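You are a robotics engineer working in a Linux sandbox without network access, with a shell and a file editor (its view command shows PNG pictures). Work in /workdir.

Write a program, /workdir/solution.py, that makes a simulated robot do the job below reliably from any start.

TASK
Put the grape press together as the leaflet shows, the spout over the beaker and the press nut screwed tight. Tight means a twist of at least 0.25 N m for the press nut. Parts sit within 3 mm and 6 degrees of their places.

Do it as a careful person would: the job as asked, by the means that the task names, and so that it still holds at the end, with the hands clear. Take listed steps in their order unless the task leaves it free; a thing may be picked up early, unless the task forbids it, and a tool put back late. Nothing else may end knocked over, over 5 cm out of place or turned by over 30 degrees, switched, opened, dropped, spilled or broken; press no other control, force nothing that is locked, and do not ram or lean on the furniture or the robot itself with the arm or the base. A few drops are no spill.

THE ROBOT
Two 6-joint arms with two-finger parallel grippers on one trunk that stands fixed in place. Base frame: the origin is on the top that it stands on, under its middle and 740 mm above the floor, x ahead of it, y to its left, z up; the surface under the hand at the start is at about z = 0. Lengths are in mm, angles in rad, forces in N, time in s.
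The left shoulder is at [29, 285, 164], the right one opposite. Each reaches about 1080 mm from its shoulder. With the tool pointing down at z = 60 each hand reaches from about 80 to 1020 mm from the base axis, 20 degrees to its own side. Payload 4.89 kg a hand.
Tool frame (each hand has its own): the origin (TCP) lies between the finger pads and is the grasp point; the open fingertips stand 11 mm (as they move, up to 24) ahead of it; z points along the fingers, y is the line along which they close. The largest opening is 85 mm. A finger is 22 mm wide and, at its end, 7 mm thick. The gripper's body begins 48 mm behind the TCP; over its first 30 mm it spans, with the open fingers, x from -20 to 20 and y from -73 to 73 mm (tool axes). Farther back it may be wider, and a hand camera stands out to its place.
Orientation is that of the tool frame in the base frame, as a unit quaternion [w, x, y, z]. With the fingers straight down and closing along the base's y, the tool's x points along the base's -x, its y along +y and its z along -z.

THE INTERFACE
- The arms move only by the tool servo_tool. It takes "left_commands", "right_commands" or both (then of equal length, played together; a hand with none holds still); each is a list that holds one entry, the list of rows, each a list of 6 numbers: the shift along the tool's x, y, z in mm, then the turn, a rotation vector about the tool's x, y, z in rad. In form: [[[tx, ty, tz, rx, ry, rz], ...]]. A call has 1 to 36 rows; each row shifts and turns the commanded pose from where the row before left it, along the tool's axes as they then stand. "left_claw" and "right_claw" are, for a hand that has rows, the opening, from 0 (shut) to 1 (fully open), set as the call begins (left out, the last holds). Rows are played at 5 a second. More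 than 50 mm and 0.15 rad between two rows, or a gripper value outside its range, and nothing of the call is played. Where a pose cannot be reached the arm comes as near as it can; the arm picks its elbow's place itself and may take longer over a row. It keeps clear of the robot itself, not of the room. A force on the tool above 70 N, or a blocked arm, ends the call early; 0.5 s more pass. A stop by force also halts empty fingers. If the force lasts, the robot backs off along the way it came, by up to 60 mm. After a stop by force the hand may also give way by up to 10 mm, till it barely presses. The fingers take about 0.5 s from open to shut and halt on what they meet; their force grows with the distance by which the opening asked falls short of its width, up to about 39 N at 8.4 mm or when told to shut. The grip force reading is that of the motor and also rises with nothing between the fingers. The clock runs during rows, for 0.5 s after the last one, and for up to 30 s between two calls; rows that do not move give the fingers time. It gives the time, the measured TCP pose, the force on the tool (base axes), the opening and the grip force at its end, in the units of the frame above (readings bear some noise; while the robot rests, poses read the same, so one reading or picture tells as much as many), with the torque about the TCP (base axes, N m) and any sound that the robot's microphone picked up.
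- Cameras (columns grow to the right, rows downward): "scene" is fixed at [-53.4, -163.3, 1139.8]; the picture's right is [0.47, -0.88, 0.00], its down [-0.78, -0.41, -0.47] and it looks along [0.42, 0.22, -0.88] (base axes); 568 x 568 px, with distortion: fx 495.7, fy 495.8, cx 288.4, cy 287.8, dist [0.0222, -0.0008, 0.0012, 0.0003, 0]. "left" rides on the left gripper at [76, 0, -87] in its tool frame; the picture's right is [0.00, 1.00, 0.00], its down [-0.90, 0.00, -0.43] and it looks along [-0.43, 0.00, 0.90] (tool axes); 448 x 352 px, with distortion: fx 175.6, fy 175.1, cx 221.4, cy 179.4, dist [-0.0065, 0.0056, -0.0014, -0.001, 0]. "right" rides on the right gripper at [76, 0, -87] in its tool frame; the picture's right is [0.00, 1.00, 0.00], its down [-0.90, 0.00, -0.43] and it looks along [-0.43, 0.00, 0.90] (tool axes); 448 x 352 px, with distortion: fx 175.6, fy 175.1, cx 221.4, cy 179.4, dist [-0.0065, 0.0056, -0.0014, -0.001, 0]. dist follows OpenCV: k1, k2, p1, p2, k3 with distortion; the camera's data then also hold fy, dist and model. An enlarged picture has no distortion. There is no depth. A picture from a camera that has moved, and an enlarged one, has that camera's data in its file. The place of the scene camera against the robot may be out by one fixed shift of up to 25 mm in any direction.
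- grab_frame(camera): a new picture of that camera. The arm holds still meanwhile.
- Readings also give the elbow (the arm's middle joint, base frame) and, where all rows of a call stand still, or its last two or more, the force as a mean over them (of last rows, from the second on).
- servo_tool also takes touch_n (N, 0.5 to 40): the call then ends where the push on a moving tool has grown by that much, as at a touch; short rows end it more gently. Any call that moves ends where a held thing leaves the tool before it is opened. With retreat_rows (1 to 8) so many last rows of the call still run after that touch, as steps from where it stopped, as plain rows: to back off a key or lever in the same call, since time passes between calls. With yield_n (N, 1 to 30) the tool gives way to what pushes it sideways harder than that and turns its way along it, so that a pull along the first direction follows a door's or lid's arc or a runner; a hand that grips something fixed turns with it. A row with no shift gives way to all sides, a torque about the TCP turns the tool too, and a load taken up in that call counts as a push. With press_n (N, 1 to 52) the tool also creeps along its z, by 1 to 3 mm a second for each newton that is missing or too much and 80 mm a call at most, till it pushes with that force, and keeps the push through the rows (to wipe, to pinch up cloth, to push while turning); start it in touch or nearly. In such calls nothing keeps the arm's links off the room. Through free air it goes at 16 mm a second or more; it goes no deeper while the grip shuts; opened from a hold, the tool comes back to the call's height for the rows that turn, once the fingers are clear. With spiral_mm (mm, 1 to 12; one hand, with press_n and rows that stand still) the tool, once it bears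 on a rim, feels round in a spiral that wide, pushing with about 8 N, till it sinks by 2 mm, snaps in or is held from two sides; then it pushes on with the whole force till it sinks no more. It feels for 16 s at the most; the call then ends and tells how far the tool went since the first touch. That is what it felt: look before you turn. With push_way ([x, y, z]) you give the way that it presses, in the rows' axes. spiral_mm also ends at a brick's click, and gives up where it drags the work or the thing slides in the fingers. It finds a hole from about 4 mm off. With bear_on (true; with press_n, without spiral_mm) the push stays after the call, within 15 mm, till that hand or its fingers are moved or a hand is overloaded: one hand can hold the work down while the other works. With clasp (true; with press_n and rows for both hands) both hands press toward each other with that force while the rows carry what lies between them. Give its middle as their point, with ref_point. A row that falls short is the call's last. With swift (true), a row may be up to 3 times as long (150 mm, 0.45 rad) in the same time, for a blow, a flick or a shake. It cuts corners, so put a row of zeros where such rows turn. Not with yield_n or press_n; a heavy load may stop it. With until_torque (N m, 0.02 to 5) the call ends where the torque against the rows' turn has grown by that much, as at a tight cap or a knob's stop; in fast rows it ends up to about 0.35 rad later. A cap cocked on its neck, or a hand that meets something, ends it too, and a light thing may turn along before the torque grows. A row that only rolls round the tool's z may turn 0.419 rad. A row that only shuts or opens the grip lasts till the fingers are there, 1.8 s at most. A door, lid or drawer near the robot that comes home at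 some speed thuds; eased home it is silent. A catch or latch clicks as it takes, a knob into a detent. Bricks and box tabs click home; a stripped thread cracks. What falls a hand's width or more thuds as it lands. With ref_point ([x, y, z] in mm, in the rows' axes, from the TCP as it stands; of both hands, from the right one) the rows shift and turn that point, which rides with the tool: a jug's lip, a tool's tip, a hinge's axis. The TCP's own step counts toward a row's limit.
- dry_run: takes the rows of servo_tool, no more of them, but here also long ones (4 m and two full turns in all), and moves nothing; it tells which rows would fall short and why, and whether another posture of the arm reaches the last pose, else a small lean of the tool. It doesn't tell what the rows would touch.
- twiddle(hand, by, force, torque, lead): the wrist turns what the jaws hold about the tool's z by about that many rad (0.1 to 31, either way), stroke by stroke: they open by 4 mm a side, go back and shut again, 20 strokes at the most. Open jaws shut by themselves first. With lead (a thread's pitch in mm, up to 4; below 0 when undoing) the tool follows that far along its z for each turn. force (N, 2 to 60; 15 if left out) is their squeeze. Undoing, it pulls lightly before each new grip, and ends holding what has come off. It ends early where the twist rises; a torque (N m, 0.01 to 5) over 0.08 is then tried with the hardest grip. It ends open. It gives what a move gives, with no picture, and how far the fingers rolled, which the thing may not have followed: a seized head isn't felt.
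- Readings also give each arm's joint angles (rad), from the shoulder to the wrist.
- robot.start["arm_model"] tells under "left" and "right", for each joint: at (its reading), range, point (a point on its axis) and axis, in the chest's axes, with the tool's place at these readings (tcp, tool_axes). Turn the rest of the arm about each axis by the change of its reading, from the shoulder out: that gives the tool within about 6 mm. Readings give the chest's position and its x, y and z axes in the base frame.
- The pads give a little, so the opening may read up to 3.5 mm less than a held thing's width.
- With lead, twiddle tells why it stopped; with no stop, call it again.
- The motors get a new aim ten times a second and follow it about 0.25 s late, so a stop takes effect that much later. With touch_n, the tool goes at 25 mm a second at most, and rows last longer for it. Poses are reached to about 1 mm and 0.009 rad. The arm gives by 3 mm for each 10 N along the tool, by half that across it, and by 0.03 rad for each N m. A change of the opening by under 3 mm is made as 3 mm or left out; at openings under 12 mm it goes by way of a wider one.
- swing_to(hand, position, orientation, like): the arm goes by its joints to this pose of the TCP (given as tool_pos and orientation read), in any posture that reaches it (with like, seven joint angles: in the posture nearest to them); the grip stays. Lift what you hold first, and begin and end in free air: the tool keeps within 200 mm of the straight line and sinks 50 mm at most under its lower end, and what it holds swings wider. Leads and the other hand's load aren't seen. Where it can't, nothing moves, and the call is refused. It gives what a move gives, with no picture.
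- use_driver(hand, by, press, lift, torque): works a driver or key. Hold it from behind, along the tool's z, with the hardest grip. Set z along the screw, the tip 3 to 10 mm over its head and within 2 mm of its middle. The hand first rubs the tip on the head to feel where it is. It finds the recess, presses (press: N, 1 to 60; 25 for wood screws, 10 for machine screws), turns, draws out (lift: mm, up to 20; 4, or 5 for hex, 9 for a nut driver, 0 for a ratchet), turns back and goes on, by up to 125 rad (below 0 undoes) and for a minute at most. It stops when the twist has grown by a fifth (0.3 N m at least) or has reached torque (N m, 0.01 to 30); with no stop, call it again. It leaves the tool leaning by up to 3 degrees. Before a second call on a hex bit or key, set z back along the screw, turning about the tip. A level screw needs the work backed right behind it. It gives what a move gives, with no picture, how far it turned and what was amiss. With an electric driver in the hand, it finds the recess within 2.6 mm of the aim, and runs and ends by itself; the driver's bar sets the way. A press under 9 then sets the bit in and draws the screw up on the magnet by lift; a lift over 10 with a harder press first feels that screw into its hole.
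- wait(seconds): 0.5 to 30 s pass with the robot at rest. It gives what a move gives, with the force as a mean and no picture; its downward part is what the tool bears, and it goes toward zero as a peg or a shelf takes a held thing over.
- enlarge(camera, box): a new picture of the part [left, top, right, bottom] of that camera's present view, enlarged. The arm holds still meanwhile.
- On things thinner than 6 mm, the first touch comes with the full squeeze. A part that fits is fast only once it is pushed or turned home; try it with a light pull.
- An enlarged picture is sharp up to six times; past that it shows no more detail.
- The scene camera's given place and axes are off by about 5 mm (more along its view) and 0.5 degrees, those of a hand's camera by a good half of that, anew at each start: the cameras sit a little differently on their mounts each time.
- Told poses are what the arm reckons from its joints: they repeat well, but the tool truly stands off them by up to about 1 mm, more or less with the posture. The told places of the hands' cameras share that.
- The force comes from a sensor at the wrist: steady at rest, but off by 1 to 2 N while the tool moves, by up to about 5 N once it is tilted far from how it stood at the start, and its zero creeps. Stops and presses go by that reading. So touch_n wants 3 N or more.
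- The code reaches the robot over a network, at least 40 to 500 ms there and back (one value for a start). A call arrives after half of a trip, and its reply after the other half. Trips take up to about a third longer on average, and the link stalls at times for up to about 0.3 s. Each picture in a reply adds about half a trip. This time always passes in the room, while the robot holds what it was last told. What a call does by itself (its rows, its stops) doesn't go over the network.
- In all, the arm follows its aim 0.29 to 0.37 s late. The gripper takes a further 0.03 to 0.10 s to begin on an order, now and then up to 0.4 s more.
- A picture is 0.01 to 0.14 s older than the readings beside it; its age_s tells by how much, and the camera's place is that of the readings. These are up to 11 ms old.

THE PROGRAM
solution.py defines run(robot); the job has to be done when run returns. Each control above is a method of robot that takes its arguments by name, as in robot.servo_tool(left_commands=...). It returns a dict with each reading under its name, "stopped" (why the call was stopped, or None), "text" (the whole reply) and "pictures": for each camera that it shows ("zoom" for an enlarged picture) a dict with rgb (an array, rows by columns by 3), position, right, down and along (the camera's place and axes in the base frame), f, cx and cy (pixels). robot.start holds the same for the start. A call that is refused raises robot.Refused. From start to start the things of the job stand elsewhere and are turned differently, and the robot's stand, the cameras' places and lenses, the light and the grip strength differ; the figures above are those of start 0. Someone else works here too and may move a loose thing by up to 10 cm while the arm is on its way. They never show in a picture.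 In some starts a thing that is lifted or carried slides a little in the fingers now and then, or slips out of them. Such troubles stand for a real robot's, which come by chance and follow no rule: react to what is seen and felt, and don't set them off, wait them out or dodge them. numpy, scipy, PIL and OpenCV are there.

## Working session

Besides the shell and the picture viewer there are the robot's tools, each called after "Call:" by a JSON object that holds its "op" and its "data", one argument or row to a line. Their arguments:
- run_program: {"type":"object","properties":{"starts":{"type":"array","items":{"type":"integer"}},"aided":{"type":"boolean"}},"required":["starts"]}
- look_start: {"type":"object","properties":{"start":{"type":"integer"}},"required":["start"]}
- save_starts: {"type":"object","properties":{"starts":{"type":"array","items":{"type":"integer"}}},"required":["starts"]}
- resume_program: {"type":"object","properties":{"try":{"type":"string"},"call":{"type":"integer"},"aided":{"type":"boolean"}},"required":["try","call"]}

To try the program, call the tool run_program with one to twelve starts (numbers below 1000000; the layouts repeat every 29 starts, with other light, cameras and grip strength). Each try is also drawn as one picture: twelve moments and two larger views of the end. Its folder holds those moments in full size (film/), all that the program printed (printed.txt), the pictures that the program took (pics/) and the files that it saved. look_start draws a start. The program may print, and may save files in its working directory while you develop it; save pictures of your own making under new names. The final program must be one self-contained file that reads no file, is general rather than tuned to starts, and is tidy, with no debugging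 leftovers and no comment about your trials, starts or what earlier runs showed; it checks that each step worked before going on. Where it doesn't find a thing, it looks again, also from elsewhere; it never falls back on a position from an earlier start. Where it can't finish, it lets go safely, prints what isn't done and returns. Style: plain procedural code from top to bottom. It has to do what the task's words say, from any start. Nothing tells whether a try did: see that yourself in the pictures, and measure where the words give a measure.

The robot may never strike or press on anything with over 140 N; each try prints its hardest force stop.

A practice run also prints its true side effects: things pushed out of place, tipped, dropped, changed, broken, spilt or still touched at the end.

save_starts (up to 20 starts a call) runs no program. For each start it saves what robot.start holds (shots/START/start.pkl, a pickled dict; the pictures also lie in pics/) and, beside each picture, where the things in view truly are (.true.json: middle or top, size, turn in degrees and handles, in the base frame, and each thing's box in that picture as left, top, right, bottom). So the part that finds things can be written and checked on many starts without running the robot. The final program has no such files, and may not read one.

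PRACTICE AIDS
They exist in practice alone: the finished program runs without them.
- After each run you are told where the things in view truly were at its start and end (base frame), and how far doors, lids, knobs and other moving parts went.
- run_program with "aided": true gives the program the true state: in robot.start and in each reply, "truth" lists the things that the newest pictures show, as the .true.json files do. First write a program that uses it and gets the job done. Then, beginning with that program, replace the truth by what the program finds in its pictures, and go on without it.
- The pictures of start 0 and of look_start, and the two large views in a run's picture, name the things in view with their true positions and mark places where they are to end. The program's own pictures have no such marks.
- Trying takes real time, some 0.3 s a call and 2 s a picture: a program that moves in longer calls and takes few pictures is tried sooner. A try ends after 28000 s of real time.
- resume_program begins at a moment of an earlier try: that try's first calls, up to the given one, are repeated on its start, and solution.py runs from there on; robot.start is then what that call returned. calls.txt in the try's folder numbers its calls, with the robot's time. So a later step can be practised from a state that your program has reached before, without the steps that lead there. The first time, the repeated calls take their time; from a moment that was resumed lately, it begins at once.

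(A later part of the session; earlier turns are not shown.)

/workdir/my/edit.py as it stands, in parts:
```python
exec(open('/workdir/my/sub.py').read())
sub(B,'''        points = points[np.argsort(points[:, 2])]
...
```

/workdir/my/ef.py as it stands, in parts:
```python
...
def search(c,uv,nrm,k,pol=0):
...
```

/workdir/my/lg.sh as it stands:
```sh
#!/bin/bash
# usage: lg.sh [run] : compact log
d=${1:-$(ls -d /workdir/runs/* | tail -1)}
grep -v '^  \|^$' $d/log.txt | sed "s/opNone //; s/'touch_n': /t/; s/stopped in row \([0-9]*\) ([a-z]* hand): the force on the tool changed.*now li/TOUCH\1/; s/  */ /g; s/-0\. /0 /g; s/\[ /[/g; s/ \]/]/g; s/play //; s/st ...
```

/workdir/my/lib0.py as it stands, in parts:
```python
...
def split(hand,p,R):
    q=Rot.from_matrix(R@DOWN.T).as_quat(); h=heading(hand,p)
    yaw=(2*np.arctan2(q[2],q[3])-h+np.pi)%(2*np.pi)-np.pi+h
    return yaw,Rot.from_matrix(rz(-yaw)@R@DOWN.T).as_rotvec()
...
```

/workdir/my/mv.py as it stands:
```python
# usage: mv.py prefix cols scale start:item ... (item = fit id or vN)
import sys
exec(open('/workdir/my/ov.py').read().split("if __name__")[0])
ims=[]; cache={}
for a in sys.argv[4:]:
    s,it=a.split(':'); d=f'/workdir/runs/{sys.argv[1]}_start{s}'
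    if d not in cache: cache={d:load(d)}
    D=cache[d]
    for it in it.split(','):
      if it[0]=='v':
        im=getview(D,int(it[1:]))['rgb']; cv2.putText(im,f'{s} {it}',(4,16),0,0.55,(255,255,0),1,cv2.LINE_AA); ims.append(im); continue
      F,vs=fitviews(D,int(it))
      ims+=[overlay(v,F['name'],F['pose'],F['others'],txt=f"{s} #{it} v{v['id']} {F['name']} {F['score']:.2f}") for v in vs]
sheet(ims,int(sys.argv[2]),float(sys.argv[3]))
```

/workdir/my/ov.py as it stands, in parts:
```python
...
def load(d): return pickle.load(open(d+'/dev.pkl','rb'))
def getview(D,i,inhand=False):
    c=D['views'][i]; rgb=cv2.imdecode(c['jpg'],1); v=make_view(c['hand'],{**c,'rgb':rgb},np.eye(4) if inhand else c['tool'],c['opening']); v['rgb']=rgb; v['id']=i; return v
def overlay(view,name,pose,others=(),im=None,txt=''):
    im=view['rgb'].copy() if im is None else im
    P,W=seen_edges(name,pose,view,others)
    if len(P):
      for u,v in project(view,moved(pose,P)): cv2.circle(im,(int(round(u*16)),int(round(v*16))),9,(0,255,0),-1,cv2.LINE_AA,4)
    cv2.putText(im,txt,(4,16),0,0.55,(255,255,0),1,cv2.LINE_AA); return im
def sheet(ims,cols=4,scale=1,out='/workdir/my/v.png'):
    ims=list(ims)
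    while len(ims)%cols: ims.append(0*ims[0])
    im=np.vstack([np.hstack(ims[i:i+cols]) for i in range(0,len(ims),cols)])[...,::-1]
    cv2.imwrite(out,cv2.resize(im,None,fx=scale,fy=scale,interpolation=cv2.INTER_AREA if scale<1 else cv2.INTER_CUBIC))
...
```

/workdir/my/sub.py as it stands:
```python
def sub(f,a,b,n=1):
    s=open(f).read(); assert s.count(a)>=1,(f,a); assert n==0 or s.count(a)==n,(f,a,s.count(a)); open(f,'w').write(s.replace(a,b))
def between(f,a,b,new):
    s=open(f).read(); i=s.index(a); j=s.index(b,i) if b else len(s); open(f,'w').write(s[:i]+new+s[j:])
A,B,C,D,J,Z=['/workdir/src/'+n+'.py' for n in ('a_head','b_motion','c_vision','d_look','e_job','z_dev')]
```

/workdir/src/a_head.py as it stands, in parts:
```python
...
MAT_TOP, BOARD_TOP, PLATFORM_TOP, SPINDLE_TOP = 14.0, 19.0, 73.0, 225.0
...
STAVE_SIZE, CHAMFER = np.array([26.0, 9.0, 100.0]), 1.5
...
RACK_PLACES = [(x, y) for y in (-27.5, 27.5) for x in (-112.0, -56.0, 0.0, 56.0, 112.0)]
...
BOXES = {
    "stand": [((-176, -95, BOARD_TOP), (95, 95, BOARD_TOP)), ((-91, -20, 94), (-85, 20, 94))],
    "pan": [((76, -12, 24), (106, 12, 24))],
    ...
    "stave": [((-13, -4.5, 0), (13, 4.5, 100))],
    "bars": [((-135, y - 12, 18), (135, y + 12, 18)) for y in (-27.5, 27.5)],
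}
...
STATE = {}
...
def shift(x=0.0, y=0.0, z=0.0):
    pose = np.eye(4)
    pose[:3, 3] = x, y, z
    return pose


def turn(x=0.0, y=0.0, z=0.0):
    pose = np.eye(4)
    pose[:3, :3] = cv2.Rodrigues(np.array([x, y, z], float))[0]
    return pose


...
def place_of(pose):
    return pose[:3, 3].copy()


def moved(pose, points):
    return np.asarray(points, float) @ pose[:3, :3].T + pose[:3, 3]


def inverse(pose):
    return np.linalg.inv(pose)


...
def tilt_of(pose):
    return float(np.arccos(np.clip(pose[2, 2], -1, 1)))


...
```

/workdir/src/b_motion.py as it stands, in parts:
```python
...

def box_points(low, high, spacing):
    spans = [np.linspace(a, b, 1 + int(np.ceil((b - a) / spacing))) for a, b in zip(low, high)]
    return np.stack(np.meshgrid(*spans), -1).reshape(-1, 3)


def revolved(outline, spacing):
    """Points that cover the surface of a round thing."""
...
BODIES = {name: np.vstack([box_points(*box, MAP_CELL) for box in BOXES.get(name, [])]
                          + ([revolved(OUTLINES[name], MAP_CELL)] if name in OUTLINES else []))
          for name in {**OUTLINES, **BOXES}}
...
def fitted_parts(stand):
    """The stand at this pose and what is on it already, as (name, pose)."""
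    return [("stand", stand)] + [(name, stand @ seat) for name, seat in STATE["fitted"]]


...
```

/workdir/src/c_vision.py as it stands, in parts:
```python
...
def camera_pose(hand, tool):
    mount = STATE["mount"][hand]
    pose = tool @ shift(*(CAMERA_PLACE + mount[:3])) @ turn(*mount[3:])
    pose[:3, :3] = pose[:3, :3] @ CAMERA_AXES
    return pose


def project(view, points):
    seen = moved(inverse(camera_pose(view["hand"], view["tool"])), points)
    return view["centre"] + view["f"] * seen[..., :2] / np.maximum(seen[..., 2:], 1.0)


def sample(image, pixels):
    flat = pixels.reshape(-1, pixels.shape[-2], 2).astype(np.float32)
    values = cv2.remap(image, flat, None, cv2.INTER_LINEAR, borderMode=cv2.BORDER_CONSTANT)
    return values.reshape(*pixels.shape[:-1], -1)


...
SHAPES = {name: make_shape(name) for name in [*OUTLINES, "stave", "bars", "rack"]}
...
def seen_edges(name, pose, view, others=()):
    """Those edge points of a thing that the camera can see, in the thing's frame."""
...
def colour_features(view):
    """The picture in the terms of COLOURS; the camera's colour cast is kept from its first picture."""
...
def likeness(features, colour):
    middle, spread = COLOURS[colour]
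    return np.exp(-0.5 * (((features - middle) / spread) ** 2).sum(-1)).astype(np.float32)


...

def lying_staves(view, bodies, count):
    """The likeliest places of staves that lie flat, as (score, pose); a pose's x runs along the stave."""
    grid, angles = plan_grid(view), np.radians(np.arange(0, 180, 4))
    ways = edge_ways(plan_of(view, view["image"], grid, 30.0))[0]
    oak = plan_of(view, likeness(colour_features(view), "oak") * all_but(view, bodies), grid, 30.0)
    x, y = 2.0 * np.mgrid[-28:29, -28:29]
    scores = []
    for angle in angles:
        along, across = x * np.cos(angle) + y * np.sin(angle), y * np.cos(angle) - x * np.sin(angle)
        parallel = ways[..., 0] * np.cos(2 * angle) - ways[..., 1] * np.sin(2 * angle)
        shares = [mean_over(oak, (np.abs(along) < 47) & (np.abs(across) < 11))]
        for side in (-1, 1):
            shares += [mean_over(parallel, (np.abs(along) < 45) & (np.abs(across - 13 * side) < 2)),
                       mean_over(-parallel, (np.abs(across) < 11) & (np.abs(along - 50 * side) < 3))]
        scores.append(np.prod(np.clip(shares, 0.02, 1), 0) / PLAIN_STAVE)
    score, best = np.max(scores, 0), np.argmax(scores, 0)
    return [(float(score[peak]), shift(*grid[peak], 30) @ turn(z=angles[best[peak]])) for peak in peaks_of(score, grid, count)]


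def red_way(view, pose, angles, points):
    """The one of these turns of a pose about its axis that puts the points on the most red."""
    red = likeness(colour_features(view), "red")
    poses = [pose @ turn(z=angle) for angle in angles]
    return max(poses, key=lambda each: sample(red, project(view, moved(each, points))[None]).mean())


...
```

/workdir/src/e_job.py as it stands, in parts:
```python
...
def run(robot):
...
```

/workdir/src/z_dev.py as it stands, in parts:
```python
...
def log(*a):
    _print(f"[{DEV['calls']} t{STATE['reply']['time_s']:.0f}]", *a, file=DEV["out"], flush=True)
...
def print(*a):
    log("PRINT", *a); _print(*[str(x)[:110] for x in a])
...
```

View /workdir/my/v.png

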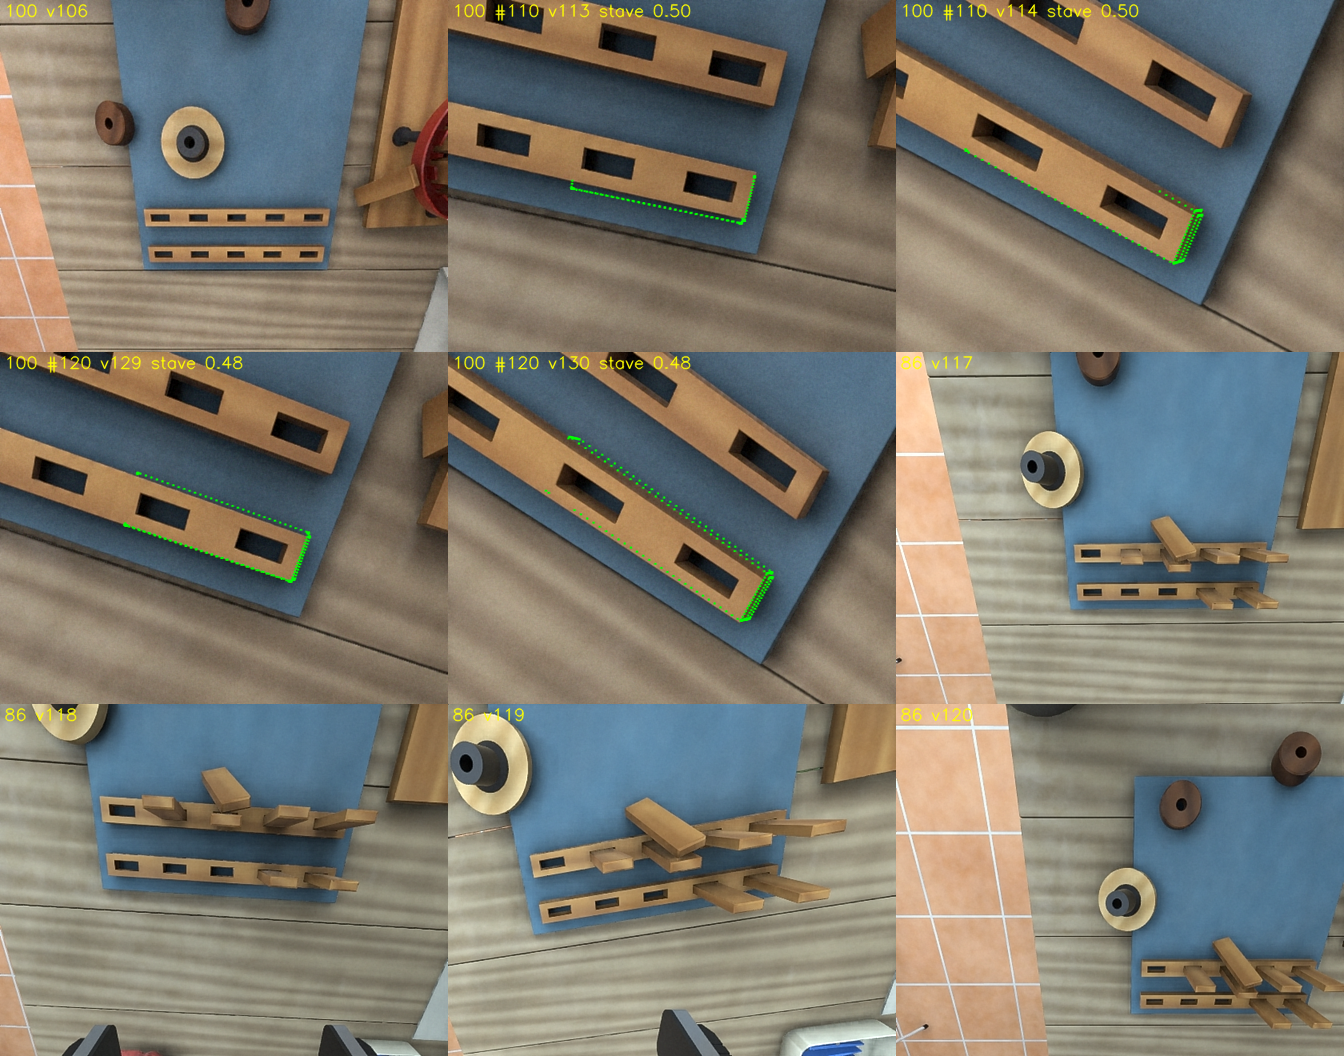

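```bash
cd /workdir && for d in runs/03[0-3]_start*; do n=$(grep -c "PRINT.*left the tool\|PRINT.*not seen in the f\|PRINT.*slid" $d/log.txt); st=$(grep -c "=== STEP" $d/log.txt); echo -n "$(basename $d | sed 's/_start/:/') steps$st "; grep "PRINT.*left the tool\|PRINT.*not seen in the f\|PRINT.*slid" $d/log.txt | sed 's/.*PRINT //; s/: the .* hand was stopped in row \([0-9]*\).*/(out r\1)/; s/: the [a-z]* \(is not seen\|has turned\).*/(\1)/' | tr '\n' ' '; echo; done | awk 'NF>2 {print} NF==2 {c++} END {print c, "without"}'
python3 - <<'E'
import glob,re,collections,numpy as np
S=collections.defaultdict(list)
for f in glob.glob('/workdir/runs/033_*/log.txt'):
    L=open(f).read().split('\n')
    for i,l in enumerate(L):
        if ' plan ' in l and 'stave' not in l:
            m=re.search(r'fit#\d+ (\w+) v\[\d+, \d+\] s([\d.]+).*tilt([\d.]+)',L[i-1])
            if m: S[m[1]].append((float(m[2]),float(m[3])))
for k,v in S.items(): print(k,' '.join(f"{s:.2f}"[1:]+(f"/{t:.0f}" if t>4 else '') for s,t in sorted(v)))
E
```

```text
030:34 steps3 pan(is not seen) pan: the left hand did not get there (stopped in row 9 (left hand): the held thing left the tool; the commanded pose is now the measured one) 
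031:68 steps3 pan(out r5) 
031:75 steps19 beaker(out r11) 
031:78 steps20 strainer(out r4) washer(out r5) nut(out r5) nut(out r5) 
031:81 steps14 strainer(out r4) strainer(out r5) stave(out r13) 
031:86 steps20 washer(out r5) nut(out r6) 
033:100 steps14 stave(out r11) stave(out r5) stave(out r5) 
033:68 steps20 pan(out r6) stave(out r5) 
033:75 steps20 strainer(out r3) nut(out r3) 
033:83 steps13 stave(out r15) 
033:86 steps8 stave(out r18) 
17 without
beaker .70 .76 .78 .79 .80 .80 .81 .81 .82 .82/30 .83 .83
pan .70 .72 .76 .76 .77 .77 .77 .78 .78 .79 .79 .80 .81
strainer .57 .69 .79 .81 .82 .82 .83 .84 .84 .86 .88 .92 .93/18
hoop .77 .85/8 .86/10 .87 .87/8 .87/9 .88 .89 .89/8
plate .80 .81/20 .86 .87 .89 .89 .89/12 .91 .91/17
block .64 .75/27 .75/30 .78 .80 .80 .80 .80/28 .81 .81 .82 .83/20 .84 .84 .85/34 .86 .86 .87 .87 .88 .89
washer .62 .70 .74 .75 .82 .82 .85 .86 .89
nut .75 .78 .82 .83 .83 .84 .84 .84 .84 .85
```

```bash
cd /workdir && bash my/lg.sh runs/033_start103 | grep "loose v" | sed 's/.*loose //' | grep -o "^v[0-9]*\|nut[0-9.]*([-0-9,]*)" | tr '\n' ' ' | cut -c1-600; echo; bash my/lg.sh runs/033_start103 | grep "plan .*washer\|plan .*hoop\|STEP 1[4-9]" | cut -c1-170; grep GOFAIL runs/033_start86/log.txt | head -1 | cut -c200-900; cat my/t2.py | head -30
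```

```text
v19 nut1.5(354,192) v28 nut1.6(354,194) v37 nut1.6(354,194) v107 nut1.5(310,190) v115 nut1.5(310,190) v124 nut1.5(310,190) v132 nut1.5(310,190) v141 nut1.6(310,190) v149 nut1.5(309,190) v155 nut1.6(310,190) v161 nut1.6(310,189) v166 nut1.3(314,187) v172 nut1.4(353,193) v178 nut1.5(310,189) v184 nut1.6(354,193) v190 nut1.6(309,191) v196 nut1.6(311,189) v202 nut1.6(310,190) 

[457 t652] === STEP 14 hoop 0
[468 t667] plan left hoop c2.1 dry2 cpu0.7 at[240.4 460.2 45.8] z[-0.6 -0.1 -0.8] roll0.6 strain0.0 put[349.7 30.7 192.4] z[-0.4 0.5 -0.8] roll0.2
[493 t704] === STEP 15 plate 0
[532 t758] === STEP 16 block 0
[569 t808] === STEP 17 block 1
[608 t863] === STEP 18 washer 0
[619 t876] plan left washer c2.0 dry2 cpu0.5 at[256. 309.7 43.4] z[-0.5 0 -0.9] roll0.0 strain0.0 put[395. 66.3 220.8] z[-0.5 0.3 -0.9] roll-0.0
[648 t915] === STEP 19 nut 0
me_s: 347.0 | left_tool_pos: [599.7, 340.5, 440.0] | left_orientation: [-0.002, -0.046, 0.999, -0.002] | left_wrist_force: [-0.2, 0.0, 0.3] | left_moment: [-0.03, -0.02, -0.03] | left_gripper_width: 85.2 | left_gripper_force: 0.2 | left_joint angles: [-0.103, 0.117, 0.0, 1.204, 1.318, 1.567, -0.012] | left_elbow: [110.0, 418.0, 586.0] | right_tool_pos: [214.8, 178.9, 314.9] | right_orientation: [-0.001, -0.173, 0.985, -0.001] | right_wrist_force: [-0.2, -0.9, -0.1] | right_moment: [0.13, -0.03, 0.0] | right_gripper_wid
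exec(open('/workdir/my/ov.py').read().split("if __name__")[0])
import time
def state(run,k):
    STATE.clear(); STATE.update(load=None,taken=None,vacated=[],tried=[]); STATE.update(pickle.load(open(f'runs/{run}/state_{k}.pkl','rb')))
for run,k,name in (('031_start69',16,'block'),('031_start75',18,'washer'),('031_start80',19,'nut'),('031_start86',19,'nut'),('031_start77',14,'hoop'),('031_start72',1,'beaker'),('031_start72',2,'pan'),('031_start72',3,'strainer'),('031_start72',4,'stave'),('031_start72',14,'hoop'),('031_start72',15,'plate')):
    D=load('runs/'+run); state(run,k)
    fits=[F for F in D['fits'] if F['name']==name and len(F['views'])==2 and F['score']>0.5 and (F['pose'][2,3]<40)]
    pose=STATE['staves'][0] if name=='stave' else fits[0 if name in('block','beaker') else -1]['pose']
    STATE['vacated']=[shift(*F['pose'][:2,3],14) for F in D['fits'] if F['name'] in('beaker','pan','strainer','plate') and F['name']!=name and len(F['views'])==2 and abs(F['pose'][2,3]-14)<3 and F['score']>0.5 and F['pose'][2,3]<15.5][:4] if k>3 else []
    seat,_=seat_of(name,0); t=time.time()
    print(run,name,place_of(pose),round(np.degrees(tilt_of(pose))),len(spare_seats(name)))
    for hand in HANDS:
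        for goal in (seat,None):
            ms=sorted(moves_for(hand,name,pose,goal),key=lambda m:m['cost'])
            print('   ',hand,'direct' if goal is not None else 'stopgap',sum(m['cost']<20 for m in ms),' '.join(f"c{m['cost']:.1f} z{(m['pose']@m['grip'])[:2,2]}" for m in ms[:2]))
    print('    cpu',round(time.time()-t,1))
```

```bash
cd /workdir && cat my/off.py | head -20; python3 - <<'E'
import json,glob
for s in (16,0):
    T=json.load(open(glob.glob(f'/workdir/shots/{s}/pics/*scene.true.json')[0]))
    T=T if isinstance(T,list) else T.get('things',T)
    for t in T:
        if 'nut' in str(t.get('name')): print(s,t)
E
```

```text
import sys,pickle,json,time
exec(open('/workdir/src/a_head.py').read()+open('/workdir/src/c_vision.py').read())
np.set_printoptions(precision=2,suppress=True,linewidth=200)
def reset(M=None):
    STATE.update(mount={h:np.zeros(6) for h in('left','right')},cast={})
    if M:
        for h in M: STATE['mount'][h]=np.r_[M[h][:3],M[h][3:]/1000]
def V(c):
    T=np.eye(4);T[:3,:3]=c['R'];T[:3,3]=c['p']
    v=make_view(c['hand'],c,T,c.get('width',85)); v['rgb']=c['rgb']; return v
def overlay(view,name,pose,others=(),scale=1,im=None):
    if im is None: im=cv2.resize(view['rgb'],None,fx=scale,fy=scale,interpolation=cv2.INTER_CUBIC)
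    P,W=seen_edges(name,pose,view,others)
    if len(P):
      for u,v in (project(view,moved(pose,P))+.5)*scale-.5: cv2.circle(im,(int(round(u*16)),int(round(v*16))),11,(0,255,0),-1,cv2.LINE_AA,4)
    return im
def sheet(ims,cols=4,out='/workdir/my/v.png',scale=1):
    ims=list(ims)
    while len(ims)%cols: ims.append(0*ims[0])
    im=np.vstack([np.hstack(ims[i:i+cols]) for i in range(0,len(ims),cols)])[...,::-1]
```

```bash
cd /workdir && python3 - <<'E'
import json,glob
def things(s):
    out={}
    for f in glob.glob(f'/workdir/shots/{s}/pics/*.true.json'):
        T=json.load(open(f))
        if isinstance(T,dict): T=[v for v in T.values() if isinstance(v,list)][0]
        for t in T: out[str(t.get('name'))]=t
    return out
T=things(16); print([k for k in T if 'stave' not in k]); print([v for k,v in T.items() if 'nut' in k])
for key in ('nut','beaker','plate','strainer','washer','hoop','pan'):
    row=[]
    for s in range(29):
        for k,t in things(s).items():
            if key in k:
                c=t.get('middle') or t.get('top'); row.append(f"{c[2]:.0f}/{t['size'][2]:.0f}"); break
        else: row.append('-')
    print(key,' '.join(row))
E
```

```text
['press stand', 'juice pan', 'top hoop', 'enamel beaker', 'thrust washer', 'strainer disc']
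[]
nut - - - - - - - - - - - - - - - - - - - - - - - - - - - - -Traceback (most recent call last):
  File "<stdin>", line 15, in <module>
TypeError: 'NoneType' object is not subscriptable
```

```bash
cd /workdir && python3 - <<'E'
import json,glob
def things(s):
    out={}
    for f in glob.glob(f'/workdir/shots/{s}/pics/*.true.json'):
        T=json.load(open(f))
        if isinstance(T,dict): T=[v for v in T.values() if isinstance(v,list)][0]
        for t in T: out[str(t.get('name'))]=t
    return out
print(things(0)['enamel beaker']); print(sorted(set(k for s in range(29) for k in things(s))))
E
sed -n 20,60p my/off.py | grep -n "truth" -A8 | head -20
```

```text
{'name': 'enamel beaker', 'centre': [454.0, 240.0, 38.0], 'size': [52.0, 52.0, 47.0], 'yaw': -94.0, 'tilt': 0, 'foot_top_z': [14.0, 61.0], 'box': [243, 78, 278, 114]}
['enamel beaker', 'juice pan', 'press stand', 'pressing plate', 'spacer block', 'stave', 'strainer disc', 'thrust washer', 'top hoop']
3:def truth(s):
4-    th={}
5-    for ss in (s%29,s%29+29):
6-      for c in ['scene','left','right']:
7-        try:
8-            for t in json.load(open(f'/workdir/shots/{ss}/pics/000_{c}.true.json'))['things']: th.setdefault(t['name'],[]).append(t)
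9-        except FileNotFoundError: pass
10-    return th
```

```bash
cd /workdir && python3 - <<'E'
exec(open('/workdir/my/ov.py').read().split("if __name__")[0])
D=load('runs/033_start103')
ids=[i for i,F in enumerate(D['fits']) if F['name']=='nut' and len(F['views'])==2][:1]
print(ids,[D['fits'][i]['views'] for i in ids])
import subprocess
subprocess.run(f"python3 my/mv.py 033 3 1.0 103:v19,v{D['fits'][ids[0]]['views'][0]},v{D['fits'][ids[0]]['views'][1]}",shell=True)
E
```

```text
[121] [[150, 151]]
```

View /workdir/my/v.png

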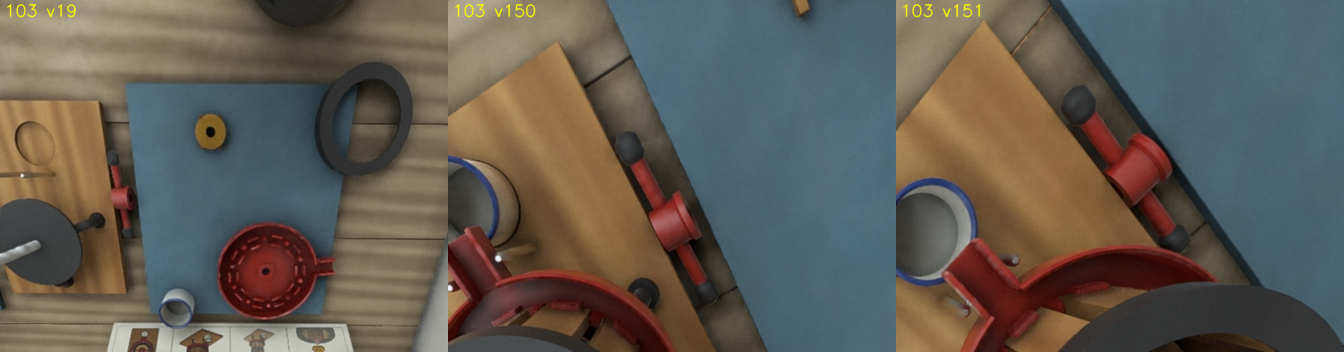

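```bash
cd /workdir && python3 - <<'E'
import cv2,numpy as np,pickle
ims=[]
for s in range(29):
    S=pickle.load(open(f'shots/{s}/start.pkl','rb'))
    best=None
    for cam in ('left','scene'):
        im=S['pictures'][cam]['rgb']; L=np.log(cv2.GaussianBlur(im.astype(np.float32),(0,0),0.7)+4)
        red=((L[...,0]-L[...,1]>0.62)&(np.abs(L[...,2]-L[...,1])<0.25)).astype(np.uint8)
        n,lab,st,c=cv2.connectedComponentsWithStats(red)
        for i in range(1,n):
            if 60<st[i,4]<700:
                ys,xs=np.nonzero(lab==i); e=np.sqrt(np.linalg.eigvalsh(np.cov(xs,ys)))
                if e[1]/max(e[0],.1)>1.9 and e[1]>6 and e[0]>1.6 and e[1]<20:
                    sc=st[i,4]*(2 if cam=='left' else 1)
                    if best is None or sc>best[0]: best=(sc,im,c[i])
    if best is None: t=np.zeros((160,160,3),np.uint8)
    else: t=cv2.resize(cv2.getRectSubPix(best[1],(80,80),tuple(map(float,best[2]))),None,fx=2,fy=2,interpolation=cv2.INTER_CUBIC)
    cv2.putText(t,str(s),(2,14),0,0.5,(255,255,0),1); ims.append(t)
ims+= [0*ims[0]]*3
cv2.imwrite('my/v.png',np.vstack([np.hstack(ims[i:i+8]) for i in range(0,32,8)])[...,::-1])
E
```

```text
(no output)
```

View /workdir/my/v.png

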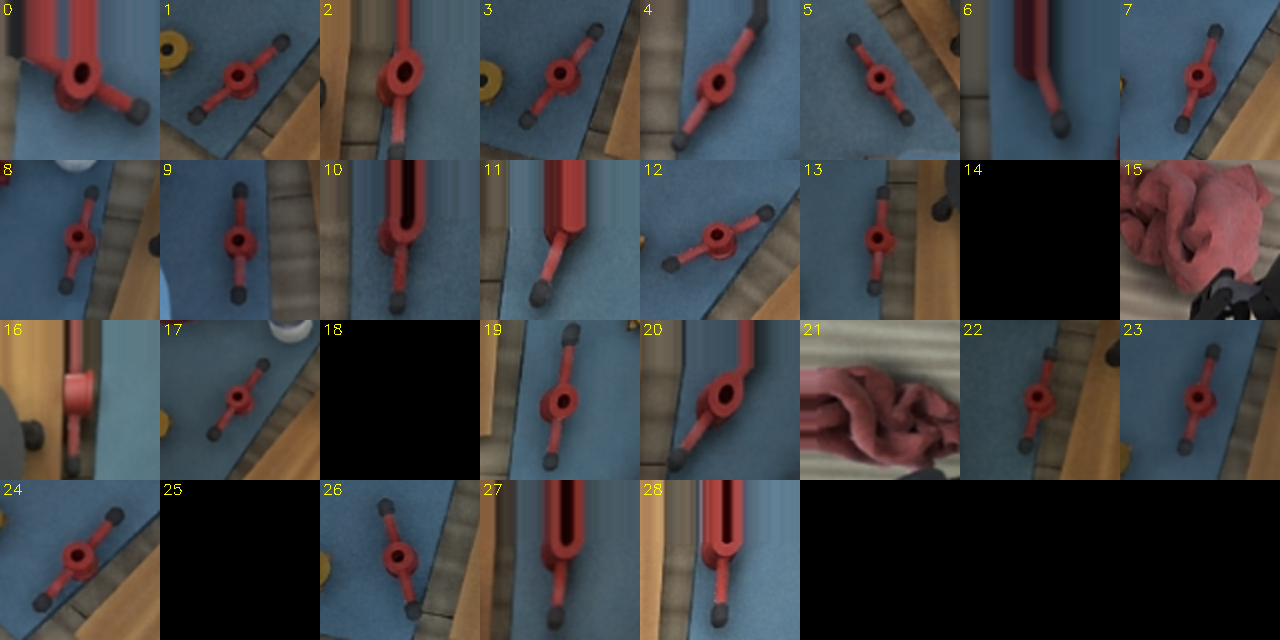

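```bash
cd /workdir && cp -r src src_033 && python3 - <<'E'
exec(open('/workdir/my/sub.py').read())
between(C,"def lying_staves(","def red_way(","")
s=open(C).read().rstrip()+'''


# ---------------------------------------------------------------- finding a stave in any pose

def add_clues(view, things):
    """Adds to a view, for each pixel: the way of its edge, whether it is oak, and how far off the known things are."""
    points = np.vstack([moved(pose, BODIES[name]) for name, pose in things])
    depth = np.full(view["image"].shape[:2], 2000.0, np.float32)
    pixels = np.round(project(view, points)).astype(int)
    within = (pixels >= 0).all(1) & (pixels < depth.shape[::-1]).all(1)
    np.minimum.at(depth, tuple(pixels[within].T[::-1]), depth_in(view, points[within]).astype(np.float32))
    depth = cv2.erode(depth, np.ones((3 + 2 * int(view["f"] / 400),) * 2, np.uint8))
    oak = (likeness(colour_features(view), "oak") > 0.03).astype(np.float32)
    ways = view["ways"] * cv2.dilate(oak, np.ones((7, 7), np.uint8))[..., None]
    view["clues"] = np.dstack([cv2.GaussianBlur(ways, (0, 0), 1.0), oak, depth]).astype(np.float32)


def read_clues(view, starts, ends, count):
    """At so many points of each line: how well an edge agrees with it, the oak there, and whether it is in sight."""
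    points = starts[:, None] + (ends - starts)[:, None] * ((np.arange(count) + 0.5) / count)[:, None]
    x, y = (project(view, ends) - project(view, starts)).T[..., None]
    clues = sample(view["clues"], project(view, points))
    in_sight = (depth_in(view, points) < clues[..., 3] - 3) & (points[..., 2] > -2)
    agree = (clues[..., 0] * (y * y - x * x) - clues[..., 1] * 2 * x * y) / (x * x + y * y + 1e-6)
    return np.maximum(agree, 0), clues[..., 2], in_sight


def stave_scores(views, middles, axes):
    """How well staves with these middles and axes match the views: about 0 to 1."""
    def points(signs):
        return middles + axes @ (signs * STAVE_SIZE / 2)

    total = 0.0
    for view in views:
        eye = np.einsum("nij,ni->nj", axes, place_of(camera_pose(view["hand"], view["tool"])) - middles)
        found = expected = 0.0
        for along, count in ((np.array([0, 0, 1]), 8), (np.array([1, 0, 0]), 4)):
            for signs in itertools.product(*[(0,) if each else (-1, 1) for each in along]):
                agree, _, in_sight = read_clues(view, points(signs - along), points(signs + along), count)
                faces = (eye * signs > STAVE_SIZE / 2).sum(1)
                weight = np.choose(faces, [0.0, 1.0, 0.4])
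                found, expected = found + weight * (agree * in_sight).sum(1), expected + weight * count
        _, oak, in_sight = read_clues(view, points(np.array([0, 0, -1])), points(np.array([0, 0, 1])), 10)
        total += found / np.maximum(expected, 1) * np.where(in_sight, oak, 1).mean(1) ** 2
    return total / len(views)


def stave_edges(views, chance):
    """Lines in space, as middles and directions, that lie on oak edges in all views and belong to nothing known."""
    middles, ways = [], []
    for view in views:
        camera, clues = camera_pose(view["hand"], view["tool"]), view["clues"]
        strength = np.hypot(clues[..., 0], clues[..., 1]).ravel().astype(float) ** 4 + 1e-12
        rows, columns = np.divmod(chance.choice(strength.size, 30000, p=strength / strength.sum()), clues.shape[1])
        angles = np.arctan2(clues[rows, columns, 1], clues[rows, columns, 0]) / 2
        rays = np.c_[(np.c_[columns, rows] - view["centre"]) / view["f"], np.ones(len(rows))] @ camera[:3, :3].T
        heights = 5 + 165 * chance.random(len(rows)) ** 2
        middles.append(place_of(camera) + rays * ((heights - camera[2, 3]) / np.minimum(rays[:, 2], -0.1))[:, None])
        way = np.c_[-np.sin(angles), np.cos(angles)] @ camera[:3, :2].T + rays * np.tan(chance.normal(0, 0.6, (len(rows), 1)))
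        ways.append(way / np.linalg.norm(way, axis=1, keepdims=True))
    scores = []
    for middle, way in zip(middles, ways):
        readings = [read_clues(view, middle - 25 * way, middle + 25 * way, 6) for view in views]
        scores.append(np.prod([(agree * in_sight).mean(1) + 0.05 for agree, _, in_sight in readings], 0))
    middles, ways = np.vstack(middles), np.vstack(ways)
    best = best_apart(np.concatenate(scores), middles, 6, 40)
    return middles[best], ways[best]


def best_apart(scores, places, each, groups):
    """The indices of the best scores: so many in each of so many small regions."""
    order, chosen = np.argsort(-scores), []
    for _ in range(groups):
        near = np.linalg.norm(places[order] - places[order[:1]], axis=1) < 20
        chosen += list(order[near][:each])
        order = order[~near]
    return chosen


def stray_staves(views, things):
    """The likeliest poses of a stave that is none of the known things, as (score, pose), from views that overlap."""
    chance = np.random.default_rng(len(STATE["tried"]))
    for view in views:
        add_clues(view, things)
    points, ways = (np.repeat(each, 100, 0) for each in stave_edges(views, chance))
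    across = np.cross(ways, chance.normal(size=ways.shape))
    across /= np.linalg.norm(across, axis=1, keepdims=True)
    axes = np.stack([across, np.cross(ways, across), ways], 2)
    corners = np.c_[chance.choice([-1, 1], (len(ways), 2)), chance.uniform(-0.6, 0.6, len(ways))] * STAVE_SIZE / 2
    middles = points - np.einsum("nij,nj->ni", axes, corners)
    for spread, groups in ((4.0, 20), (3.0, 12), (2.0, 8), (1.5, 6), (1.0, 5), (0.6, 5)):
        best = np.repeat(best_apart(stave_scores(views, middles, axes), middles, 8, groups), 60)
        steps = spread * chance.normal(size=(len(best), 6)) * (chance.random((len(best), 6)) < 0.5)
        middles = middles[best] + np.einsum("nij,nj->ni", axes[best], steps[:, :3] * [1, 1, 2])
        axes = axes[best] @ Rotation.from_rotvec(steps[:, 3:] * [0.025, 0.025, 0.1]).as_matrix()
    scores = stave_scores(views, middles, axes)
    poses = np.tile(np.eye(4), (len(middles), 1, 1))
    poses[:, :3, :3], poses[:, :3, 3] = axes, middles - axes[:, :, 2] * STAVE_SIZE[2] / 2
    return [(float(scores[best]), poses[best]) for best in best_apart(scores, middles, 1, 3)]
'''
open(C,'w').write(s)
sub(C,'''def sample(image, pixels):''','''def depth_in(view, points):
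    return moved(inverse(camera_pose(view["hand"], view["tool"])), points)[..., 2]


def sample(image, pixels):''')
sub(A,'''((-176, -95, BOARD_TOP), (95, 95, BOARD_TOP))''','''((-176, -95, 0), (95, 95, BOARD_TOP))''')
sub(A,'''((-135, y - 12, 18), (135, y + 12, 18))''','''((-135, y - 12, 0), (135, y + 12, 18))''')
sub(B,'''def box_points(low, high, spacing):
    spans = [np.linspace(a, b, 1 + int(np.ceil((b - a) / spacing))) for a, b in zip(low, high)]
    return np.stack(np.meshgrid(*spans), -1).reshape(-1, 3)
''','''def box_points(low, high, spacing):
    """Points that cover the surface of a box."""
    spans = [np.linspace(a, b, 1 + int(np.ceil((b - a) / spacing))) for a, b in zip(low, high)]
    points = np.stack(np.meshgrid(*spans), -1).reshape(-1, 3)
    return points[((points == low) | (points == high)).any(1)]
''')
E
cat > my/t4.py <<'E'
exec(open('/workdir/my/ov.py').read().split("if __name__")[0])
import time
def state(run,k):
    STATE.clear(); STATE.update(load=None,taken=None,vacated=[],tried=[]); STATE.update(pickle.load(open(f'runs/{run}/state_{k}.pkl','rb')))
ims=[]
for run,k,ids,slots in (('033_start83',12,(100,101,103),[9]),('033_start83',12,(101,104,105),[9]),('033_start100',13,(106,107,109),[]),('033_start86',7,(117,118,119),[3,4,6,7,8,9])):
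    D=load('runs/'+run); state(run,k); views=[getview(D,i) for i in ids]
    rack=[F for F in D['fits'] if F['name']=='bars' and F['views'][0]<=ids[-1] and F['score']>0.6][-1]['pose']
    things=fitted_parts(STATE['stand']['right'])+[('bars',rack)]
    for v in views: add_clues(v,things)
    sl=[rack@shift(x,y,50) for x,y in RACK_PLACES]
    print('slots',np.array([stave_scores(views,np.array([place_of(s@shift(z=-50)@turn(a,b)@shift(z=50)) for a in (-.03,0,.03) for b in(-.02,0,.02)]),np.array([(s@turn(a,b))[:3,:3] for a in (-.03,0,.03) for b in(-.02,0,.02)])).max() for s in sl]))
    things+=[('stave',rack@shift(*RACK_PLACES[i])) for i in slots]
    t=time.time(); R=stray_staves(views,things)
    print(run,round(time.time()-t,1),[(round(s,2),moved(p,(0,0,50)).round(),round(np.degrees(tilt_of(p)))) for s,p in R])
    ims+=[overlay(v,'stave',R[0][1],things,txt=f"{run} v{v['id']} {R[0][0]:.2f}") for v in views]
sheet(ims,3,0.8)
E
python3 my/t4.py
```

```text
slots [0.02 0.04 0.05 0.04 0.03 0.03 0.07 0.1  0.05 0.14]
033_start83 1.7 [(0.73, array([ 408., -151.,   25.]), 86), (0.6, array([ 492., -227.,   33.]), 90), (0.58, array([ 492., -265.,   33.]), 90)]
slots [0.01 0.02 0.05 0.02 0.03 0.01 0.02 0.04 0.04 0.21]
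033_start83 1.6 [(0.74, array([ 409., -149.,   22.]), 87), (0.42, array([ 412., -130.,   26.]), 83), (0.41, array([ 408., -156.,   46.]), 54)]
slots [0.01 0.02 0.05 0.02 0.02 0.03 0.04 0.09 0.04 0.02]
033_start100 1.5 [(0.6, array([ 516., -296.,   33.]), 91), (0.59, array([ 516., -130.,   33.]), 90), (0.58, array([ 508., -176.,   49.]), 91)]
slots [0.04 0.05 0.04 0.27 0.3  0.06 0.3  0.21 0.35 0.34]
033_start86 1.5 [(0.62, array([ 493., -245.,   32.]), 90), (0.58, array([ 416., -169.,   72.]), 19), (0.56, array([ 493., -173.,   34.]), 89)]
```

View /workdir/my/v.png

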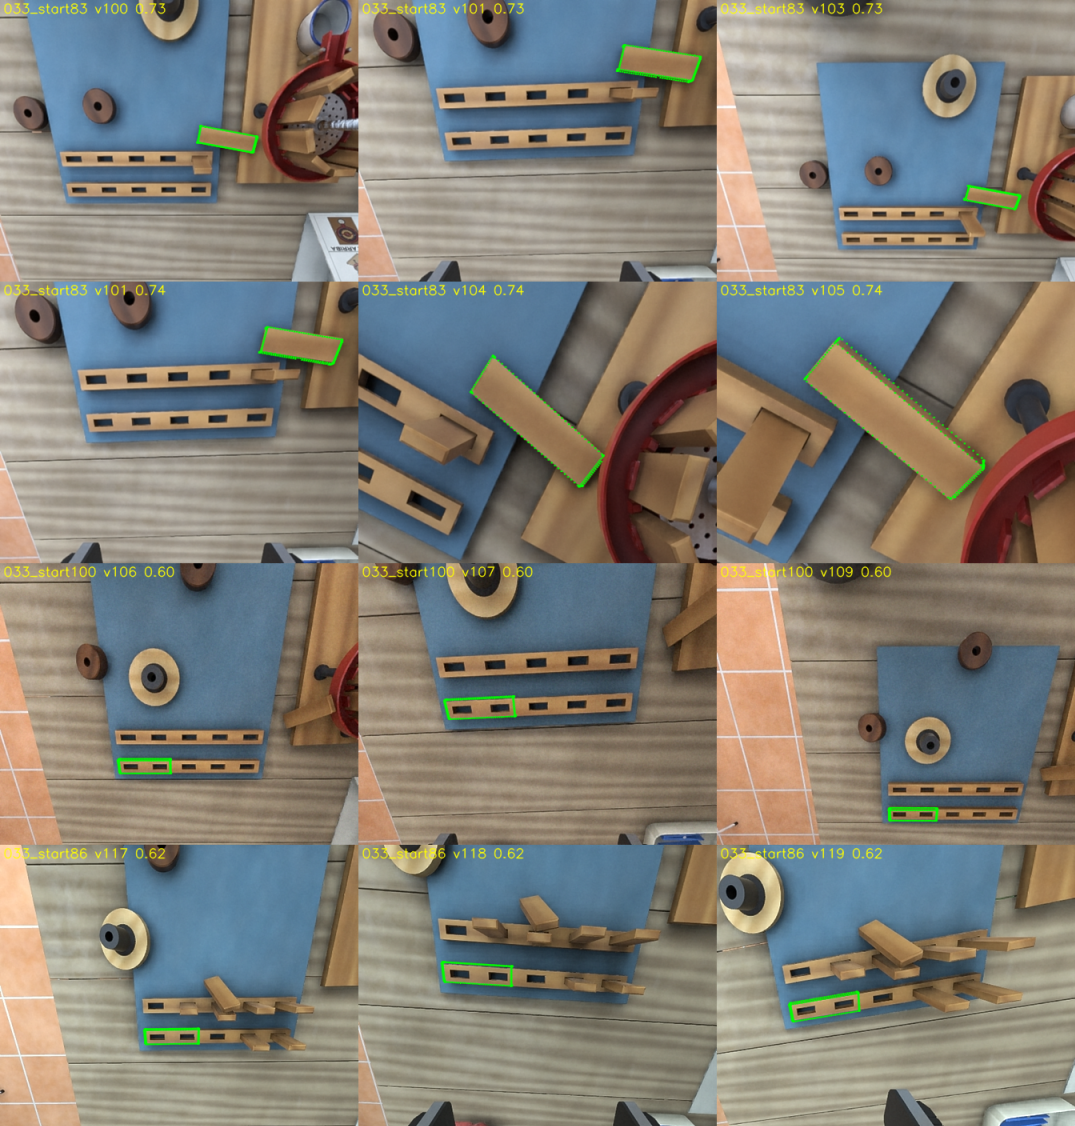

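```bash
cd /workdir && python3 - <<'E'
exec(open('/workdir/my/sub.py').read())
sub(C,'''    ways = view["ways"] * cv2.dilate(oak, np.ones((7, 7), np.uint8))[..., None]
''','''    unknown = cv2.dilate(oak, np.ones((7, 7), np.uint8))
    for name, pose in things:
        if name in SHAPES:
            points, ways = seen_edges(name, pose, view)
            dashes = project(view, moved(pose, points[:, None] + ways[:, None] * [[-4], [4]]))
            cv2.polylines(unknown, list(np.round(dashes).astype(np.int32)), False, 0.0, 4)
    ways = view["ways"] * unknown[..., None]
''')
E
python3 my/t4.py | grep -v slots
cat > my/t5.py <<'E'
exec(open('/workdir/my/ov.py').read().split("if __name__")[0])
for run in ('033_start83','033_start100','033_start86','033_start68','032_start81'):
    D=load('runs/'+run); Fs=D['fits']; n=0
    for i,F in enumerate(Fs[:-10]):
        if F['name']=='bars' and Fs[i+1]['name']=='stave' and Fs[i+10]['views']==Fs[i+1]['views']:
            STATE['mount']=dict(F['mount']); rack=F['pose']; n+=1
            if n>(4 if '86' in run else 1): break
            R=[]
            for v in [getview(D,j) for j in F['views']+Fs[i+1]['views']]:
                g=v['image'][...,0]
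                P=np.array([[(x+d,y,18) for d in (-9,-4,0,4,9)] for x,y in RACK_PLACES]); Q=np.array([[(x+28,y,18) for x,y in RACK_PLACES]])
                R.append(sample(g,project(v,moved(rack,P)))[...,0].mean(1)/np.median(sample(g,project(v,moved(rack,Q)))))
            print(run[-3:],' '.join(f"{Fs[i+1+k]['score']:.1f}:"+'/'.join(f"{10*r[k]:.0f}" for r in R) for k in range(10)))
E
python3 my/t5.py
```

```text
033_start83 1.7 [(0.7, array([ 409., -151.,   25.]), 86), (0.48, array([ 408., -155.,   45.]), 61), (0.4, array([ 409., -154.,    5.]), 115)]
033_start83 1.6 [(0.73, array([ 409., -149.,   23.]), 85), (0.42, array([ 408., -156.,   45.]), 54), (0.39, array([ 413., -125.,   26.]), 84)]
033_start100 1.6 [(0.48, array([ 390., -290.,   68.]), 165), (0.45, array([ 387., -298.,   50.]), 170), (0.41, array([ 381., -296.,   85.]), 169)]
033_start86 1.6 [(0.54, array([ 413., -171.,   62.]), 16), (0.51, array([ 414., -154.,   50.]), 11), (0.47, array([ 368., -292.,   83.]), 6)]
t83 0.3:3/2/3 0.6:7/8/12 0.5:7/10/8 0.5:7/9/9 0.6:7/7/9 0.6:7/6/7 0.6:7/6/8 0.7:8/6/8 0.7:10/7/8 0.0:8/8/8
100 0.3:3/2/2 0.2:3/2/3 0.3:2/1/2 0.2:2/2/2 0.6:6/7/8 0.5:9/5/6 0.6:8/6/7 0.6:8/6/7 0.6:8/6/8 0.5:7/7/8
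t86 0.2:3/2/2 0.2:2/2/2 0.1:2/2/2 0.6:7/9/6 0.6:6/6/6 0.7:9/6/7 0.6:10/6/7 0.7:9/6/8 0.6:8/7/10 0.7:7/7/9
t86 0.2:2/2/2 0.3:2/2/2 0.1:2/1/2 0.6:6/9/6 0.6:7/7/6 0.7:10/6/6 0.6:9/6/7 0.7:9/6/8 0.7:8/6/10 0.7:7/7/9
t86 0.2:2/2/2 0.2:2/2/3 0.0:2/2/2 0.6:6/8/6 0.7:6/7/6 0.6:10/6/10 0.6:10/7/9 0.7:9/6/8 0.7:8/6/7 0.7:7/7/7
t86 0.2:2/2/2 0.2:2/2/2 0.1:2/1/2 0.6:6/8/6 0.6:6/7/6 0.7:10/6/6 0.6:10/6/7 0.7:9/6/8 0.6:8/6/10 0.7:8/7/9
t68 0.2:3/2/2 0.3:3/2/2 0.2:2/2/2 0.3:2/2/2 0.3:2/2/2 0.2:2/2/2 0.6:9/7/9 0.7:8/6/8 0.7:8/7/7 0.7:7/8/7
t81 0.3:3/1/1 0.3:2/1/2 0.3:2/1/1 0.2:8/8/8 0.1:2/1/1 0.3:2/1/1 0.3:2/1/1 0.2:2/1/1 0.2:2/1/1 0.2:2/1/2
```

```bash
cd /workdir && python3 - <<'E'
exec(open('/workdir/my/t4.py').read().split("ims=[]")[0])
run,k,ids,slots=('033_start86',7,(117,118,119),[3,4,6,7,8,9])
D=load('runs/'+run); state(run,k); views=[getview(D,i) for i in ids]
rack=[F for F in D['fits'] if F['name']=='bars' and F['views'][0]<=ids[-1] and F['score']>0.6][-1]['pose']
st=[F['pose'] for F in D['fits'] if F['name']=='stave' and F['views']==[118,119]]
print([round(F['score'],2) for F in D['fits'] if F['name']=='stave' and F['views']==[118,119]])
things=fitted_parts(STATE['stand']['right'])+[('bars',rack)]+[('stave',st[i]) for i in slots]
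for seed in range(4):
    STATE['tried']=[0]*seed
    R=stray_staves(views,things); print([(round(s,2),moved(p,(0,0,50)).round(),round(np.degrees(tilt_of(p)))) for s,p in R])
ims=[]
for v in views:
    c=project(v,moved(R[0][1],(0,0,50))); im=overlay(v,'stave',R[0][1],things)
    cl=(np.hypot(v['clues'][...,0],v['clues'][...,1])*255).astype(np.uint8)
    ims+=[cv2.getRectSubPix(x,(140,140),tuple(map(float,c))) for x in (v['rgb'],im,np.dstack([cl]*3))]
sheet(ims,3,2.3)
E
```

```text
[0.25, 0.18, 0.03, 0.55, 0.66, 0.21, 0.61, 0.34, 0.66, 0.74]
[(0.54, array([ 413., -169.,   58.]), 17), (0.5, array([ 369., -296.,   57.]), 171), (0.47, array([ 368., -292.,   84.]), 5)]
[(0.52, array([ 413., -168.,   52.]), 17), (0.48, array([ 417., -154.,   68.]), 12), (0.46, array([ 371., -297.,   60.]), 170)]
[(0.54, array([ 413., -170.,   59.]), 17), (0.48, array([ 366., -293.,   60.]), 6), (0.47, array([ 368., -291.,   84.]), 6)]
[(0.53, array([ 413., -170.,   61.]), 16), (0.5, array([ 369., -295.,   58.]), 8), (0.47, array([ 369., -292.,   83.]), 6)]
```

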